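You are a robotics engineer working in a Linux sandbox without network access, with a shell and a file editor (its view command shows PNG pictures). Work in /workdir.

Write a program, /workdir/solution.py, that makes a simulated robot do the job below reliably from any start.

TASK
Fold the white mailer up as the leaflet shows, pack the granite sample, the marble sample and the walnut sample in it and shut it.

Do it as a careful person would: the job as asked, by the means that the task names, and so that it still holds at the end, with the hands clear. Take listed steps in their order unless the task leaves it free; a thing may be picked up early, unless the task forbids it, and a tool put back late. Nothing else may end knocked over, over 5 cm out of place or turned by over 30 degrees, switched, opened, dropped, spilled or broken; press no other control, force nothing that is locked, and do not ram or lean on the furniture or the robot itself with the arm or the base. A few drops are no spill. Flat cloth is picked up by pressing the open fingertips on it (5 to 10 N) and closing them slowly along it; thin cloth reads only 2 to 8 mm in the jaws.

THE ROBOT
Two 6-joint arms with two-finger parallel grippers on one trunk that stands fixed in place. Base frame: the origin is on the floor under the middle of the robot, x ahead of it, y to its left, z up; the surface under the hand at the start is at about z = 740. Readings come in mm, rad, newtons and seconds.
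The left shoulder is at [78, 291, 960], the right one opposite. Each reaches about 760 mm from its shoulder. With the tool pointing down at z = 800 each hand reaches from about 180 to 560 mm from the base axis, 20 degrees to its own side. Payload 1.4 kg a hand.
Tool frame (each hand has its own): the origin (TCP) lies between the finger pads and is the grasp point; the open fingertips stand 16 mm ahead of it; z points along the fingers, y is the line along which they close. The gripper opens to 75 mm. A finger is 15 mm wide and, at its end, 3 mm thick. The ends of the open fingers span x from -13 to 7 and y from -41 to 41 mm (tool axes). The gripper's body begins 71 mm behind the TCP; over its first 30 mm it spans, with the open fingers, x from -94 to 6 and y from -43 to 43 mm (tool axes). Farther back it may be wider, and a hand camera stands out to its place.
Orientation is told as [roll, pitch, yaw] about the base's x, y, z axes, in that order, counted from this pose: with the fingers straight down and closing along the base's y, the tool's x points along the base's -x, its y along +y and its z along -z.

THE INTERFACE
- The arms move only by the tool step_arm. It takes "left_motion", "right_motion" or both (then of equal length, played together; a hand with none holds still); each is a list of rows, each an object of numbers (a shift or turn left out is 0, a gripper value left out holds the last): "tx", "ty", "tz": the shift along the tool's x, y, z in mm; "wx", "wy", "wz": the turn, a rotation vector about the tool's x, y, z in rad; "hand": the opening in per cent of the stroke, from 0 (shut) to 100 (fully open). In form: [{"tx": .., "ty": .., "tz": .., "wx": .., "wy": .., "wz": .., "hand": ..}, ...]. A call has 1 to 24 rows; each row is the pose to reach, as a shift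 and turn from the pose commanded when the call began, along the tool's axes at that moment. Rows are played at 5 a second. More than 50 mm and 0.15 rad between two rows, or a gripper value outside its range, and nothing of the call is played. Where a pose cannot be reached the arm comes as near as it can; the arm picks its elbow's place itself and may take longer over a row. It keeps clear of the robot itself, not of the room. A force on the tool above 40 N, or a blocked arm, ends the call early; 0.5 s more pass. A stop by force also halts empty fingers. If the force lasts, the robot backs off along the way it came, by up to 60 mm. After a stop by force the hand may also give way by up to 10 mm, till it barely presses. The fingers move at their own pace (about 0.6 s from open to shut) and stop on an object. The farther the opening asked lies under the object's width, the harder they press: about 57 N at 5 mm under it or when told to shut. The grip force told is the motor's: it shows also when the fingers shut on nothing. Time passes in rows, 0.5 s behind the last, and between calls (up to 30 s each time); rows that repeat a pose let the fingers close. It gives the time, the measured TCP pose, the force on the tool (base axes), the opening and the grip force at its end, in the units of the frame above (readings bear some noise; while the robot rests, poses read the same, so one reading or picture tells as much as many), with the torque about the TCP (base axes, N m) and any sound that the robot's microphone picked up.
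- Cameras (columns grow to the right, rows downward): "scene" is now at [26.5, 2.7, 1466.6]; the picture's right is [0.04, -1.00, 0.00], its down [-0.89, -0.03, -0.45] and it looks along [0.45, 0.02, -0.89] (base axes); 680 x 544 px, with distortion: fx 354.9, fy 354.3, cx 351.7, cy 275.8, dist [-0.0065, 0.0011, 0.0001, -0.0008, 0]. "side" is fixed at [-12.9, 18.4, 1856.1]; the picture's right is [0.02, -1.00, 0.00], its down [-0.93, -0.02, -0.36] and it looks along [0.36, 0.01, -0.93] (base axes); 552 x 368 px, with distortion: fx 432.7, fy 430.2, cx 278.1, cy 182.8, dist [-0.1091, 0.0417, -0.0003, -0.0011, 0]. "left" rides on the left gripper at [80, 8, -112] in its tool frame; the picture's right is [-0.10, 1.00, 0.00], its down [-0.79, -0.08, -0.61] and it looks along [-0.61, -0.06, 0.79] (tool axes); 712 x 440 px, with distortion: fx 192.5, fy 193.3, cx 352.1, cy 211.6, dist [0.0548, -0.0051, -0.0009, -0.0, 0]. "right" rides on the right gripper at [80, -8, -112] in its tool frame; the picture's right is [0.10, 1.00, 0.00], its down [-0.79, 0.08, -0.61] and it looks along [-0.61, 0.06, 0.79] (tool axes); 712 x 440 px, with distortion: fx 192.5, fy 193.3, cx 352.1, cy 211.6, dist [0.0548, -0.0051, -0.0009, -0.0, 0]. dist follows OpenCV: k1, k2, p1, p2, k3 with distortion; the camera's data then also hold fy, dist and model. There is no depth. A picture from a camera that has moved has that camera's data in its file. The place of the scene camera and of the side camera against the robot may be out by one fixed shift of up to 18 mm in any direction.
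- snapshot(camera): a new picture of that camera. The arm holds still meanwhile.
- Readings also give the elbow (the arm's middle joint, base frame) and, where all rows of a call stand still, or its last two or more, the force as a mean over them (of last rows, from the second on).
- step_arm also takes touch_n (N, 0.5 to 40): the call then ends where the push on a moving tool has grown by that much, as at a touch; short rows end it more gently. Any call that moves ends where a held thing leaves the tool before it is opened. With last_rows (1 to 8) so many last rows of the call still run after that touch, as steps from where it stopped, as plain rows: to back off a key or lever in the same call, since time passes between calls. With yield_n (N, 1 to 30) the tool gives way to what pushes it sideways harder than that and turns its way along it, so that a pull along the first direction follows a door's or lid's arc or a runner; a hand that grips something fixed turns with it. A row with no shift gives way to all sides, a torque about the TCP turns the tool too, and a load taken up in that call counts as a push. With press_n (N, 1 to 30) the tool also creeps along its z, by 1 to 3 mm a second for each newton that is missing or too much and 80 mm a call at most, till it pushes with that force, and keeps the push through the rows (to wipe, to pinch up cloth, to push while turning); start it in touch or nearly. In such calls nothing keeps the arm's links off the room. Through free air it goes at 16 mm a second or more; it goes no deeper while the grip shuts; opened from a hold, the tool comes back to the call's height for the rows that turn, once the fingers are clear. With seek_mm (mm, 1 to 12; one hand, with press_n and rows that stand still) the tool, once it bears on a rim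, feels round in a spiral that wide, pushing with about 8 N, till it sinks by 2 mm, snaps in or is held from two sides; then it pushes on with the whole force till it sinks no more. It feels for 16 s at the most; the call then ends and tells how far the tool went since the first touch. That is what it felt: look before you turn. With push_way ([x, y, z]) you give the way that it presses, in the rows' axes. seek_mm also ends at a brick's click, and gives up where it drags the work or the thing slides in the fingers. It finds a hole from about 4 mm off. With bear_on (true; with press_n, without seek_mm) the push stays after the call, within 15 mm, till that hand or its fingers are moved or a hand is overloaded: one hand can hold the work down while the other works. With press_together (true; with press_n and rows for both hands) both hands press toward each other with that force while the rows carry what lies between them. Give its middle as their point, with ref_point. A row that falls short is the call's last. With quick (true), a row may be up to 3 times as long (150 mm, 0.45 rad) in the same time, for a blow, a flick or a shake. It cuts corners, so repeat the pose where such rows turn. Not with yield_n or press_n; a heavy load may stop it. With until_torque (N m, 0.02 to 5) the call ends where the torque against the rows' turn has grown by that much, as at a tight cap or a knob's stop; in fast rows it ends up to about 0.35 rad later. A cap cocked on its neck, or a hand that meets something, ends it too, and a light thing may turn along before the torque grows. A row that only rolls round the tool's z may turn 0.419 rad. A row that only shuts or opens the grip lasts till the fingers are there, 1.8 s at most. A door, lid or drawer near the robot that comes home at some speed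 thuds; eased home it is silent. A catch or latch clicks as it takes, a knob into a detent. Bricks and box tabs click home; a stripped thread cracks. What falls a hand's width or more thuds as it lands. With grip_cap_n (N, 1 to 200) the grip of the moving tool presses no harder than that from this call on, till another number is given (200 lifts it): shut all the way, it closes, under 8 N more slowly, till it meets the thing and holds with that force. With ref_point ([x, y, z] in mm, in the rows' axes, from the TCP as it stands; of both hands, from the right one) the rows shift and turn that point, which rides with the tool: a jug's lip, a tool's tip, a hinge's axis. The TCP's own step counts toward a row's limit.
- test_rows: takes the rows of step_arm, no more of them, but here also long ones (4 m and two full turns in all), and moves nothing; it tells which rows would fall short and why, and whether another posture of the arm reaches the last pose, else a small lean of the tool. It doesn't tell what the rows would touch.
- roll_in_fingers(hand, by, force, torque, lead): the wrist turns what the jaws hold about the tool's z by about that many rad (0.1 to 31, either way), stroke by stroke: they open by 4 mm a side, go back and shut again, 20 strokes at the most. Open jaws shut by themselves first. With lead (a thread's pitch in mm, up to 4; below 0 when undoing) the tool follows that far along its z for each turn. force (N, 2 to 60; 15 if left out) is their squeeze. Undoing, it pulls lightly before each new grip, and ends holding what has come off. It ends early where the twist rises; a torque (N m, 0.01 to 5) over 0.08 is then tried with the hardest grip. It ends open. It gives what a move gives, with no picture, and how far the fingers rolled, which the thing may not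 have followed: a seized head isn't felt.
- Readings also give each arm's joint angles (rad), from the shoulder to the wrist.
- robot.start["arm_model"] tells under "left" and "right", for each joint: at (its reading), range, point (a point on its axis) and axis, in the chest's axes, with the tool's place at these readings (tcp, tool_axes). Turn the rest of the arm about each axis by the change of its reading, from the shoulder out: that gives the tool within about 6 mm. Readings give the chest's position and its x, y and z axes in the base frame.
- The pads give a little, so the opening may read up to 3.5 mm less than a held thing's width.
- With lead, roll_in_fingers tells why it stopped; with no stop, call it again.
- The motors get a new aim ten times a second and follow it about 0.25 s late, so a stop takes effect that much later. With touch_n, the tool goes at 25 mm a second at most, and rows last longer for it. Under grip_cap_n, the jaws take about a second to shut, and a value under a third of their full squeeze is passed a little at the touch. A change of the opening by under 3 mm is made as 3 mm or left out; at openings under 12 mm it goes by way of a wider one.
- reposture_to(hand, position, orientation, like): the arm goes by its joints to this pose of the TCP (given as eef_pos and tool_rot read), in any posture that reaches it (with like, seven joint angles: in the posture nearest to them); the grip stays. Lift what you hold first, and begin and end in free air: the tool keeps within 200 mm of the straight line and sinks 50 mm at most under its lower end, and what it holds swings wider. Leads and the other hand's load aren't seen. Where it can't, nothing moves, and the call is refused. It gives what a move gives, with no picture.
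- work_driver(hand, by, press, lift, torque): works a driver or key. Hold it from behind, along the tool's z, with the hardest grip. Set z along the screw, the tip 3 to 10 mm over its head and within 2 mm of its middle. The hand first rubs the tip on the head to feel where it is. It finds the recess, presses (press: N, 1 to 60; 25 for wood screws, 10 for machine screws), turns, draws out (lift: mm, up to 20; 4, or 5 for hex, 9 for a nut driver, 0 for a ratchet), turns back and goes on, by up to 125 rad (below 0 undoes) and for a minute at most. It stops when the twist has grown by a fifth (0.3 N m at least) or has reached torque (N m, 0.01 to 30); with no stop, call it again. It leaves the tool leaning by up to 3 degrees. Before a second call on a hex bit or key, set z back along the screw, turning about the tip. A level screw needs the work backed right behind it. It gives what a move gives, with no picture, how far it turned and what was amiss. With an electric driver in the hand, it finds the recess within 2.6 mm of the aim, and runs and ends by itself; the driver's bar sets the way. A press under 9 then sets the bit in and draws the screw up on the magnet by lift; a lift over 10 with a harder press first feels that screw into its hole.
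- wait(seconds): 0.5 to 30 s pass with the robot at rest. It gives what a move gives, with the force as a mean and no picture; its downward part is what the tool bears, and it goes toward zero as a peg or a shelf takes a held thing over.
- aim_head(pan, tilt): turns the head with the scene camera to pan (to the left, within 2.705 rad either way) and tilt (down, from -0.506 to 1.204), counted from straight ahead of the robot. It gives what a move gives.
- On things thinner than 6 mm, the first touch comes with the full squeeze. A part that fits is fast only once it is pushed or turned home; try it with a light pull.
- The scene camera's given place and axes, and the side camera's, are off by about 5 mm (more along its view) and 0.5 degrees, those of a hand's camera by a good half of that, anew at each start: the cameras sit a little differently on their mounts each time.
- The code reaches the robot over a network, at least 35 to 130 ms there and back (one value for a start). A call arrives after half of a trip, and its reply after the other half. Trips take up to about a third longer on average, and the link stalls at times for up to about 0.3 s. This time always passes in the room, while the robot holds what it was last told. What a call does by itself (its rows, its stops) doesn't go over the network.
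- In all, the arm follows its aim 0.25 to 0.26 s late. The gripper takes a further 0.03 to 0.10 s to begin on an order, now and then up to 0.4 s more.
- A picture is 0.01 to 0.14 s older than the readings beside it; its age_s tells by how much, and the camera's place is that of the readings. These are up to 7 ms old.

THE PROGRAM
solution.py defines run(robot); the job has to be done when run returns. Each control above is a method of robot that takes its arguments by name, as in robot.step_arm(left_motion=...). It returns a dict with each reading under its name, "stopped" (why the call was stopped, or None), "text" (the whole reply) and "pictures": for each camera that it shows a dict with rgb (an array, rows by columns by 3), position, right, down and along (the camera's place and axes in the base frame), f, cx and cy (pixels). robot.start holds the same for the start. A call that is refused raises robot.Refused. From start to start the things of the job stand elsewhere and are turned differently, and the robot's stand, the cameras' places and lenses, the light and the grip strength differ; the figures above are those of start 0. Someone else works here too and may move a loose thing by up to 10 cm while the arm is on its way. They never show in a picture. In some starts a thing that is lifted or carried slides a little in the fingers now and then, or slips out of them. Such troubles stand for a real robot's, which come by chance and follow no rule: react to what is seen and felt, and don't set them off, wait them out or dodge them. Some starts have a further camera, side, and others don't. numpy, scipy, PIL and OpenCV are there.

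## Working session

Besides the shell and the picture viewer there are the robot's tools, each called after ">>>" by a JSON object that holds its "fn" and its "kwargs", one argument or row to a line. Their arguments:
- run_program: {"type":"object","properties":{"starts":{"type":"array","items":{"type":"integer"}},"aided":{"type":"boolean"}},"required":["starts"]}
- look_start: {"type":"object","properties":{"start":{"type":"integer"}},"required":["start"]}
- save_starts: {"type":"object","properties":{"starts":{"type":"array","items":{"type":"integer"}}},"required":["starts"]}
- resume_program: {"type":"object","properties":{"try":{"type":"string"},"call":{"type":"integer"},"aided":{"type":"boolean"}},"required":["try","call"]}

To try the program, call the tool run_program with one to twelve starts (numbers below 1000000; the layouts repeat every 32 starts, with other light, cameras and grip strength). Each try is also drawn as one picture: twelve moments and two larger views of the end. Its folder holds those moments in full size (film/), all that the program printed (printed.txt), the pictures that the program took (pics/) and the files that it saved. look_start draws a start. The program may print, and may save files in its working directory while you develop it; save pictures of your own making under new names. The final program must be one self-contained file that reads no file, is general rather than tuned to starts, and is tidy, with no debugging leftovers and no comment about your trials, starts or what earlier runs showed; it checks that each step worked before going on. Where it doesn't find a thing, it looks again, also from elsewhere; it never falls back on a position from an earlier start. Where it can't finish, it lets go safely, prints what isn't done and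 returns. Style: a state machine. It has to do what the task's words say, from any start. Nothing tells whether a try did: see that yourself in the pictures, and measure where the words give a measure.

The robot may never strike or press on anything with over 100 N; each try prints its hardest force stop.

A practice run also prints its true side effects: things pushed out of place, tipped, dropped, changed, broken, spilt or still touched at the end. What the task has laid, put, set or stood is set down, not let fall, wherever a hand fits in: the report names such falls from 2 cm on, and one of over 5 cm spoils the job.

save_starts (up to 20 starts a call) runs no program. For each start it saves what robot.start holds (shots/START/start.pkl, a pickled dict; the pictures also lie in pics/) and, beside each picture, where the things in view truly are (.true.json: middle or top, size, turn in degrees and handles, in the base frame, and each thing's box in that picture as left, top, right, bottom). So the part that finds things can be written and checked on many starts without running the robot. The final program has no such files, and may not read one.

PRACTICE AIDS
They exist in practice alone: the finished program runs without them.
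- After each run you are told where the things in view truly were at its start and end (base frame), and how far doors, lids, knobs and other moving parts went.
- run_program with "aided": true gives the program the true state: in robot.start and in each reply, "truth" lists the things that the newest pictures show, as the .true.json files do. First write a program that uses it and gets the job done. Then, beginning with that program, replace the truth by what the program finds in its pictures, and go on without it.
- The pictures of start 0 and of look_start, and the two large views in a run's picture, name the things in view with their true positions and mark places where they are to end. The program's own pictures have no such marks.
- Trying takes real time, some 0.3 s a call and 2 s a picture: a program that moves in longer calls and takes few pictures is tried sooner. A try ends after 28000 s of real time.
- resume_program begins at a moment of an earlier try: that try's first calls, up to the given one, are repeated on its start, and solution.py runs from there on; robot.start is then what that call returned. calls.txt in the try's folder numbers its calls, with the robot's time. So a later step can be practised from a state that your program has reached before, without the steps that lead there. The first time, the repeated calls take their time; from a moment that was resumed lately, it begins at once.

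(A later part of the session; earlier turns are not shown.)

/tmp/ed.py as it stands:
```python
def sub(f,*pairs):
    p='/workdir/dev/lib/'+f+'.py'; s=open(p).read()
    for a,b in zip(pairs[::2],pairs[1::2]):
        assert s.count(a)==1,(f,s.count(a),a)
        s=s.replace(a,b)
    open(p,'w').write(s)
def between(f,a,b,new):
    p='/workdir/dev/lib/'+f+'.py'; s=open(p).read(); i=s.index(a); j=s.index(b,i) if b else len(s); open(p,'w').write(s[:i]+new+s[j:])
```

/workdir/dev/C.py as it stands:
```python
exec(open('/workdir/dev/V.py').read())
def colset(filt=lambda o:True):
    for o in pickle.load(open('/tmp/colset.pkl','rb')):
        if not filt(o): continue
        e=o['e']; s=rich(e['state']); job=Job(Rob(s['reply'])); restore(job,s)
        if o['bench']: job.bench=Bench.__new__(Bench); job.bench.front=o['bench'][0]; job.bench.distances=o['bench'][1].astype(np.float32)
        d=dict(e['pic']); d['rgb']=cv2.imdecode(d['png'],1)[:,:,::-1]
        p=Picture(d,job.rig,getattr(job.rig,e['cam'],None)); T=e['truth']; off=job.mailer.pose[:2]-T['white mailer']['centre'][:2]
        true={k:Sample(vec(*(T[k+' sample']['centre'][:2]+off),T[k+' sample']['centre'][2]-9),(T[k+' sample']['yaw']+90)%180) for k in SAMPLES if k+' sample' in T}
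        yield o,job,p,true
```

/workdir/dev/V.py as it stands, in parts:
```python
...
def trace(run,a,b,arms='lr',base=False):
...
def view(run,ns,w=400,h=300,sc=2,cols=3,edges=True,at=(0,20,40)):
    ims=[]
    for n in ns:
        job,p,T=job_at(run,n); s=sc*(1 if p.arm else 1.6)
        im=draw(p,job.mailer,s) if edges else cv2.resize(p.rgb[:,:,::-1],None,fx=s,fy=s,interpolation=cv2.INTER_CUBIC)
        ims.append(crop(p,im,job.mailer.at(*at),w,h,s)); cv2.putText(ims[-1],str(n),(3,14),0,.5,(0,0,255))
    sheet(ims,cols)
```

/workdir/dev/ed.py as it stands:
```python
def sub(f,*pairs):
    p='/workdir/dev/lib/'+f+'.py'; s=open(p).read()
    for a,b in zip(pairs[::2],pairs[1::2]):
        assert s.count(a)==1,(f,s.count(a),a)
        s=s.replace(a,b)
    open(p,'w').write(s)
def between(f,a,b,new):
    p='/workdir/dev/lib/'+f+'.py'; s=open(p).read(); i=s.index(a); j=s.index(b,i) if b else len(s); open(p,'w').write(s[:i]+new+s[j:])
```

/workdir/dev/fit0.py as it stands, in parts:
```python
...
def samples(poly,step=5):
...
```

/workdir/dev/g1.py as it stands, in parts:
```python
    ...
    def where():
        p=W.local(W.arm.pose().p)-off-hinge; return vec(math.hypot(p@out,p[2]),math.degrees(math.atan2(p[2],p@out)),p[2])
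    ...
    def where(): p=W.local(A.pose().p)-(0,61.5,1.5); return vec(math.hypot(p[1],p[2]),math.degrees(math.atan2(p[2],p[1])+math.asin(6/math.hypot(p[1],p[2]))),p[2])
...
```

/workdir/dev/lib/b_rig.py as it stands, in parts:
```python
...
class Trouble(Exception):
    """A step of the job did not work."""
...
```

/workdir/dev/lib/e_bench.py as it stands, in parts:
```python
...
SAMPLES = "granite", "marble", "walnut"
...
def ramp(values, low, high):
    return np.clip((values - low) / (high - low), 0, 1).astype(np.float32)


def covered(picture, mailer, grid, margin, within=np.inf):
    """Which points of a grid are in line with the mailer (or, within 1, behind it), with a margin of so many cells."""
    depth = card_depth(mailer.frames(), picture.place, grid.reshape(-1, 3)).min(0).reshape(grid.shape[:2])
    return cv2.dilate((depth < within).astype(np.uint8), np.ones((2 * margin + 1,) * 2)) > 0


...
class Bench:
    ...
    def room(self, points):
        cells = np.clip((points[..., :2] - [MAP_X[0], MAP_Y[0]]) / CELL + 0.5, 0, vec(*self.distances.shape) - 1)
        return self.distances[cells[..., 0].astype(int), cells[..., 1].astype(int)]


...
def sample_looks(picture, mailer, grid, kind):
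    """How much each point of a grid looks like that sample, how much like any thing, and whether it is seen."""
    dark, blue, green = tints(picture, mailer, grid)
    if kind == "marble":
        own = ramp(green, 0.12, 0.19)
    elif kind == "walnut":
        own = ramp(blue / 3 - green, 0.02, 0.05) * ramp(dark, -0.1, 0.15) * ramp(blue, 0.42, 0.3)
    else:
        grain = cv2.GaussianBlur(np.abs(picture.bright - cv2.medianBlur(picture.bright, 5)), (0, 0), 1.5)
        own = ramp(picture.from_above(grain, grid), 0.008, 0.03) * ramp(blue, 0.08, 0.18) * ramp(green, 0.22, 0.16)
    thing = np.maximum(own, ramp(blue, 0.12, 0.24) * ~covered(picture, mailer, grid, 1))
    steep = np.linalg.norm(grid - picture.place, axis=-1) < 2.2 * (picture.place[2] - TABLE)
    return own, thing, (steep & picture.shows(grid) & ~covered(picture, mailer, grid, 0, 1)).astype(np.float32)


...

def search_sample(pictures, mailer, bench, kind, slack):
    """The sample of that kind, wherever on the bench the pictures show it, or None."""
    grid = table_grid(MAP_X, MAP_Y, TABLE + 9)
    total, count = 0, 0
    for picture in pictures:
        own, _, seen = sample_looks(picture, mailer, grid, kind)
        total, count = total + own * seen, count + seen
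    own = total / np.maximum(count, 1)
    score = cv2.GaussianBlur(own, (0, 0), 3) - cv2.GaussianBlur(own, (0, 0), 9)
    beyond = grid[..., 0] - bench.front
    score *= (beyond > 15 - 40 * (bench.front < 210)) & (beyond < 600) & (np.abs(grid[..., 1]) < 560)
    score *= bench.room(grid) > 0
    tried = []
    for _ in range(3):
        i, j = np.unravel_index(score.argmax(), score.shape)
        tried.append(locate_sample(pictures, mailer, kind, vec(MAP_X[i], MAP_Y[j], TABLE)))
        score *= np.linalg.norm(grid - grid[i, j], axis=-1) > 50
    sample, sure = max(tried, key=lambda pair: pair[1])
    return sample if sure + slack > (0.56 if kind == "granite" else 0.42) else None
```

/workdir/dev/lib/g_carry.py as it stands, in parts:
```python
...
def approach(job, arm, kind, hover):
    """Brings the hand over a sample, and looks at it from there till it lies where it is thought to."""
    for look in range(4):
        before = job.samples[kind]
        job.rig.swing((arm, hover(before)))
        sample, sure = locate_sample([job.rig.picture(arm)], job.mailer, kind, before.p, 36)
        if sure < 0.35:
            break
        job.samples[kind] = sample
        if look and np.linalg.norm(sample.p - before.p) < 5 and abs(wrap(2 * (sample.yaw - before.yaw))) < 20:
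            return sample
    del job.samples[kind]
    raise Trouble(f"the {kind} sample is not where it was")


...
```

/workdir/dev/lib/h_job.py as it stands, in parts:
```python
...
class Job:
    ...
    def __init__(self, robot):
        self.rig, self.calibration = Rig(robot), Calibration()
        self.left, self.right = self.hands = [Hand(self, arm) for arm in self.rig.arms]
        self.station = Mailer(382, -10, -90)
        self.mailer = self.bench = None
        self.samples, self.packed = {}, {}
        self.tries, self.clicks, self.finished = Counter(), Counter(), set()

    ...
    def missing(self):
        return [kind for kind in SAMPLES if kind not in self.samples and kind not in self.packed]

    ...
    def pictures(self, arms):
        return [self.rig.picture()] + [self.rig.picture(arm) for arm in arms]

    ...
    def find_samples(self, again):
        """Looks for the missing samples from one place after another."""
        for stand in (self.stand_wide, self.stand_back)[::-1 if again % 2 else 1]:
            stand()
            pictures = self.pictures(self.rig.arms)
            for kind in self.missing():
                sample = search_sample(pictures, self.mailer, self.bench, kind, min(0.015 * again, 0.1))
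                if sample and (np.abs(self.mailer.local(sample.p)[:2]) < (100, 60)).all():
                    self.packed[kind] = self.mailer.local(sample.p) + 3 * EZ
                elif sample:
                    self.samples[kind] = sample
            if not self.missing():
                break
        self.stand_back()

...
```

```bash
cd /workdir/dev; cat > /tmp/e.py <<'E'
exec(open('/workdir/dev/ed.py').read())
sub('e_bench','''    if kind == "marble":
        own = ramp(green, 0.12, 0.19)
    elif kind == "walnut":
        own = ramp(blue / 3 - green, 0.02, 0.05)''','''    hue, card = green - blue / 3, covered(picture, mailer, grid, 1)  # wood and white have no hue
    if kind == "marble":
        own = ramp(hue, 0.025, 0.06) * ramp(blue, 0.1, 0.2) * np.where(card, ramp(dark, -0.15, 0), 1)
    elif kind == "walnut":
        own = ramp(-hue, 0.02, 0.05)''',
'ramp(green, 0.22, 0.16)','ramp(hue, 0.08, 0.04)',
'ramp(blue, 0.12, 0.24) * ~covered(picture, mailer, grid, 1))','ramp(blue, 0.12, 0.24) * ~card)',
'''def search_sample(pictures, mailer, bench, kind, slack):
    """The sample of that kind, wherever on the bench the pictures show it, or None."""
''','''def search_sample(pictures, mailer, bench, kind, slack, vain):
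    """The sample of that kind, wherever on the bench the pictures show it, or None.

    Places at the bench's rim count for less, and so do those where it has been looked for in vain.
    """
    def distrust(points):
        x, y, _ = np.moveaxis(points, -1, 0)
        rim = (bench.room(points) < 12) | (x < bench.front) | (x > 720) | (np.abs(y) > 525)
        return 0.18 * rim + 0.1 * sum(np.linalg.norm(points - place, axis=-1) < 45 for place in vain)

''',
'''    score *= bench.room(grid) > 0
''','''    score *= (bench.room(grid) > 0) * np.exp(-4 * distrust(grid))
''',
'''    sample, sure = max(tried, key=lambda pair: pair[1])
''','''    sample, sure = max([(sample, sure - distrust(sample.p)) for sample, sure in tried], key=lambda pair: pair[1])
''')
sub('g_carry','''    for look in range(4):
        before = job.samples[kind]''','''    first = job.samples[kind].p
    for look in range(4):
        before = job.samples[kind]''','''    del job.samples[kind]
    raise Trouble(f"the {kind} sample is not where it was")''','''    del job.samples[kind]
    job.vain[kind].append(first)
    raise Trouble(f"the {kind} sample is not where it was")''')
sub('h_job','''        self.samples, self.packed = {}, {}
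''','''        self.samples, self.packed, self.vain = {}, {}, {kind: [] for kind in SAMPLES}
''','kind, min(0.015 * again, 0.1))','kind, min(0.015 * again, 0.1), self.vain[kind])')
E
python3 /tmp/e.py; awk 'length>120{print FILENAME":"FNR}' lib/[a-w]*.py
cat > t_find2.py <<'E'
exec(open('/workdir/dev/C.py').read())
trip=[]; count=Counter(); R=Counter(); rooms=[]; half=int(sys.argv[1])
for o,job,p,true in colset(lambda o:o['name']=='find samples' and int(o['run'][9:])%2==half):
    if not job.bench: continue
    trip=([] if o['cam']=='scene' else trip)+[p]
    if len(trip)==3 and count[o['run']]<3:
        count[o['run']]+=1
        for k in SAMPLES:
            if k not in true or true[k].p[2]>741: continue
            t=true[k]; rooms.append((float(job.bench.room(t.p)),t.p[0]-job.bench.front,t.p[0],abs(t.p[1])))
            s=search_sample(trip,job.mailer,job.bench,k,.1,[])
            r='missed' if s is None else 'ok' if np.linalg.norm(s.p-t.p)<25 else 'WRONG'; R[k,r]+=1
            if r!='ok': print(o['run'],o['n'],'first' if count[o['run']]==1 else '',k,r,t.p[:2],s.p[:2] if s else '')
print(dict(R),np.min(rooms,0),np.max(rooms,0))
E
export OMP_NUM_THREADS=1; python3 t_find2.py 0 > /tmp/o1.txt & python3 t_find2.py 1 > /tmp/o2.txt; wait; cat /tmp/o1.txt /tmp/o2.txt
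```

```text
lib/h_job.py:128
078_start34 44  marble missed [571.4 423.3] 
077_start52 43  walnut missed [ 680.6 -454.6] 
077_start50 43  granite missed [457.6 393.6] 
064_start2 38  marble missed [571.8 423.2] 
055_start20 37  walnut missed [ 677.8 -455.3] 
055_start20 598  walnut missed [ 677.2 -453. ] 
{('granite', 'ok'): 42, ('marble', 'ok'): 43, ('walnut', 'ok'): 44, ('marble', 'missed'): 2, ('walnut', 'missed'): 3, ('granite', 'missed'): 1} [ 90.   -2.3 200.2 145.7] [250.  387.2 680.6 455.3]
085_start77 43  granite missed [432.  466.9] 
085_start71 43  granite missed [479.8 375.6] 
085_start51 44  marble missed [438.4 486.7] 
077_start45 43  granite missed [429.9 466.6] 
076_start47 44  marble missed [511.2 412.6] 
076_start47 44  walnut missed [ 619.2 -472.4] 
064_start13 37  granite missed [431.4 464.6] 
055_start15 37  marble missed [506.7 413.7] 
055_start15 37  walnut missed [ 614.7 -471.3] 
055_start15 770  marble missed [555.6 415.8] 
055_start15 770  walnut missed [ 612.6 -473.2] 
{('granite', 'ok'): 45, ('marble', 'ok'): 47, ('walnut', 'ok'): 48, ('granite', 'missed'): 4, ('marble', 'missed'): 4, ('walnut', 'missed'): 3} [ 85.   12.9 210.4 149.4] [250.  418.6 716.1 486.7]
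```

```bash
cd /workdir/dev; cat > /tmp/e.py <<'E'
exec(open('/workdir/dev/ed.py').read())
sub('e_bench','(bench.room(points) < 12) | (x < bench.front) | (x > 720)','(bench.room(points) < 30) | (x < bench.front) | (x > 760)')
sub('h_job','''            pictures = self.pictures(self.rig.arms)
            for kind in self.missing():
                sample = search_sample(pictures, self.mailer, self.bench, kind, min(0.015 * again, 0.1), self.vain[kind])''','''            pictures, slack = self.pictures(self.rig.arms), min(0.015 * again, 0.1)
            for kind in self.missing():
                sample = search_sample(pictures, self.mailer, self.bench, kind, slack, self.vain[kind])''')
E
python3 /tmp/e.py
grep -A8 ">>> left ears  " ../runs/085_start42/log.txt | cut -c1-250; grep -A9 ">>> shut lid  " ../runs/085_start42/log.txt | cut -c1-200;  grep -A12 ">>> pack granite  " ../runs/085_start42/log.txt | cut -c1-200; python3 -c "
exec(open('V.py').read())
trace('085_start71',606,615,'l')
view('085_start71',[617,616],w=500,h=360,sc=1.6,cols=2,edges=False,at=(-240,0,10))
"
```

```text
[253] >>> left ears  t=414 real=511
[272]    ! step_arm ['the left forearm leant on something, up to 20 N', 'stopped in row 6 (left hand): the arm was blocked; the commanded pose is now the measured one']
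[272]    TROUBLE <run_path>.Trouble: a move ended early: stopped in row 6 (left hand): the arm was blocked; the commanded pose is now the measured one ['fold_ears 1315', 'fold_ear 1301', 'move 1009']
[290]    = [388.7 -12.5 -87.3]/[396. -14. -87.] front=82/90 back=90/91 lbe=-23/-23 rfe=-41/-42 rbe=-22/-23 rw=29/27 
[290] >>> left ears 1 t=491 real=593
[311]    = [388.9 -11.9 -87.2]/[396. -14. -87.] front=81/82 back=82/89 lfe=95/93 lbe=97/97 rfe=-40/-42 rbe=-22/-23 rw=29/27 
[311] >>> right ears  t=542 real=647
[341]    = [389.6 -11.2 -87.1]/[397. -15. -87.] front=82/82 back=79/82 lfe=94/93 lbe=97/97 rfe=97/93 rbe=96/-23 rw=28/27 
[341] >>> square walls  t=624 real=739
[632] >>> shut lid  t=1152 real=1366
[649]    track 2 share 0.95 moved 5.8 [383.5 -13.6 -88. ]
[650]    ! step_arm ['stopped in row 19 (right hand): the held thing left the tool; the commanded pose is now the measured one']
[651]    ! step_arm ['stopped in row 2 (right hand): the held thing left the tool; the commanded pose is now the measured one']
[667]    track 3 share 0.86 moved 20.8 [396.1  -9.2 -84.5]
[667]    = [396.1  -9.2 -84.5]/[403. -11. -84.] front=95/90 back=91/91 lid=55/36 tuck=82/61 lw=88/96 lt=90/94 li=90/85 rw=91/97 
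[667] >>> shut lid 1 t=1221 real=1462
[670]    track 2 share 0.79 moved 1.9 [395.   -7.9 -84.5]
[679]    ! step_arm ['stopped in row 4 (right hand): the held thing left the tool; the commanded pose is now the measured one']
[694]    = [396.8  -9.5 -84.2]/[404. -11. -84.] front=91/91 back=91/90 lid=91/54 tuck=88/61 lw=91/96 lt=90/94 li=90/85 rw=91/97 
[483] >>> pack granite  t=897 real=1065
[485]    locate granite [213. 410. 160.] 0.78 [222. 404. 749. 160.]
[487]    locate granite [213. 410. 160.] 0.78 [222. 404. 749. 160.]
[494]    locate granite [340. 422. 148.] 0.78 [345. 416. 749. 150.]
[498]    = [385.9 -14.2 -87.2]/[394. -15. -87.] front=90/89 back=90/89 rw=-10/-11 ri=90/86  gra=[340. 422. 148.]/[345. 416. 749. 150.] mar=[401. 326.  16.]/[409. 321. 749.   3.] wal=[ 438. -364.   12.
[498] >>> pack granite 1 t=919 real=1084
[500]    locate granite [340. 420. 152.] 0.82 [345. 416. 749. 150.]
[502]    locate granite [342. 418. 152.] 0.79 [345. 416. 749. 150.]
[517]    locate granite [389.4  35.   16. ] 0.67 [391.  32. 752.   3.]
[522]    = [386.2 -14.3 -87.2]/[394. -15. -87.] front=91/89 back=89/89 rw=-9/-11 ri=90/86  gra=in[-51.   4.]/[391.  32. 752.   3.] mar=[401. 326.  16.]/[409. 321. 749.   3.] wal=[ 438. -364.   12.]/[ 
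[522] >>> pack marble  t=951 real=1116
[524]    locate marble [403. 328.   4.] 0.78 [409. 321. 749.   3.]
[526]    locate marble [403. 326.   4.] 0.72 [409. 321. 749.   3.]
606 l aim[232.3  -9.8  62.6] at[233.  -10.6  64. ] F[ 0 -3  0] g28
607 l aim[232.3  -9.8  10.6] at[231.4 -10.3  13.3] F[ 1 -1  2] g28
608 l aim[232.3  -9.8  10.6] at[231.9 -10.2  10.7] F[ 0 -2  2] g28
609 l aim[232.3  -9.8   2.6] at[232.6 -11.1   7.5] F[ 0  1 23] g28
610 l aim[222.3  -9.9   7.5] at[216.6  -9.3   5.6] F[1 4 3] g28
611 l aim[222.3  -9.9   7.5] at[208.9  -7.6   9.3] F[ 0 -3  0] g28
612 l aim[199.   -9.9  66.3] at[185.8  -9.2  65.6] F[ 0  1 -2] g28
613 l aim[183.1  -9.9  77.7] at[171.7  -8.1  76.8] F[ 0  5 -1] g28
614 l aim[183.1  -9.9  77.7] at[171.8  -8.2  76.7] F[0 1 0] g28
615 l aim[233.2  -9.8 100.8] at[233.9  -8.8  98. ] F[-1  0 -1] g28
```

View /workdir/view/a.png

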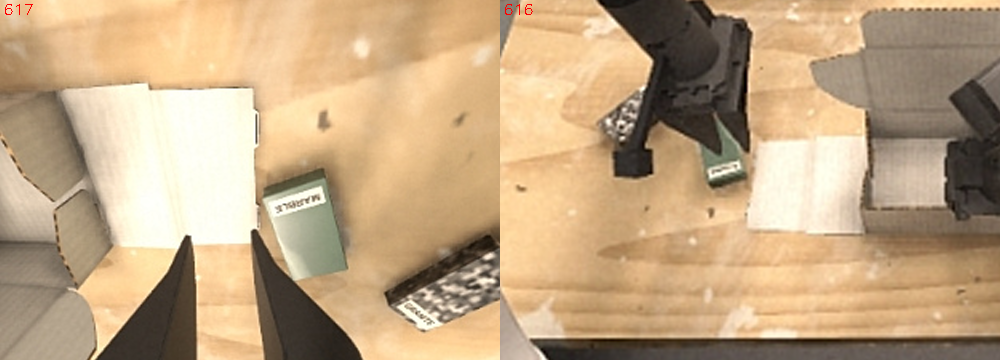

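```bash
cd /workdir; ls; ls dev dev/lib; wc -l dev/lib/*.py
```

```text
__pycache__
dev
pics
runs
shots
solution.py
start0
view
dev:
C.py
L.py
S.py
V.py
base0.py
cal_off.py
cmd.py
ed.py
exp_base.py
f1.py
f10.py
f2.py
f3.py
f4.py
f5.py
f6.py
f7.py
f8.py
f9.py
fing.py
fit0.py
fit1.py
fit2.py
fits0.pkl
g0.py
g1.py
g2.py
g3.py
g4.py
ik0.py
k2.py
keep.py
kin0.py
lib
mk.sh
mkterms.py
off.py
offs.py
old
res.py
sc.py
show.py
sl.py
stiff.py
t_cal.py
t_col.py
t_far.py
t_find.py
t_find2.py
t_l.py
t_lid.py
t_pk.py
t_plan.py
t_rng.py
t_sam.py
t_sam2.py
t_sam3.py
t_sam4.py
t_st.py
t_tr.py
tab.py
terms.pkl
vis0.py
x_cal.py
x_cmd.py

dev/lib:
a_kin.py
b_rig.py
c_box.py
d_see.py
e_bench.py
f_fold.py
g_carry.py
h_job.py
x_dev.py
   258 dev/lib/a_kin.py
   137 dev/lib/b_rig.py
   122 dev/lib/c_box.py
   332 dev/lib/d_see.py
   130 dev/lib/e_bench.py
   612 dev/lib/f_fold.py
   352 dev/lib/g_carry.py
   284 dev/lib/h_job.py
   119 dev/lib/x_dev.py
  2346 total
```

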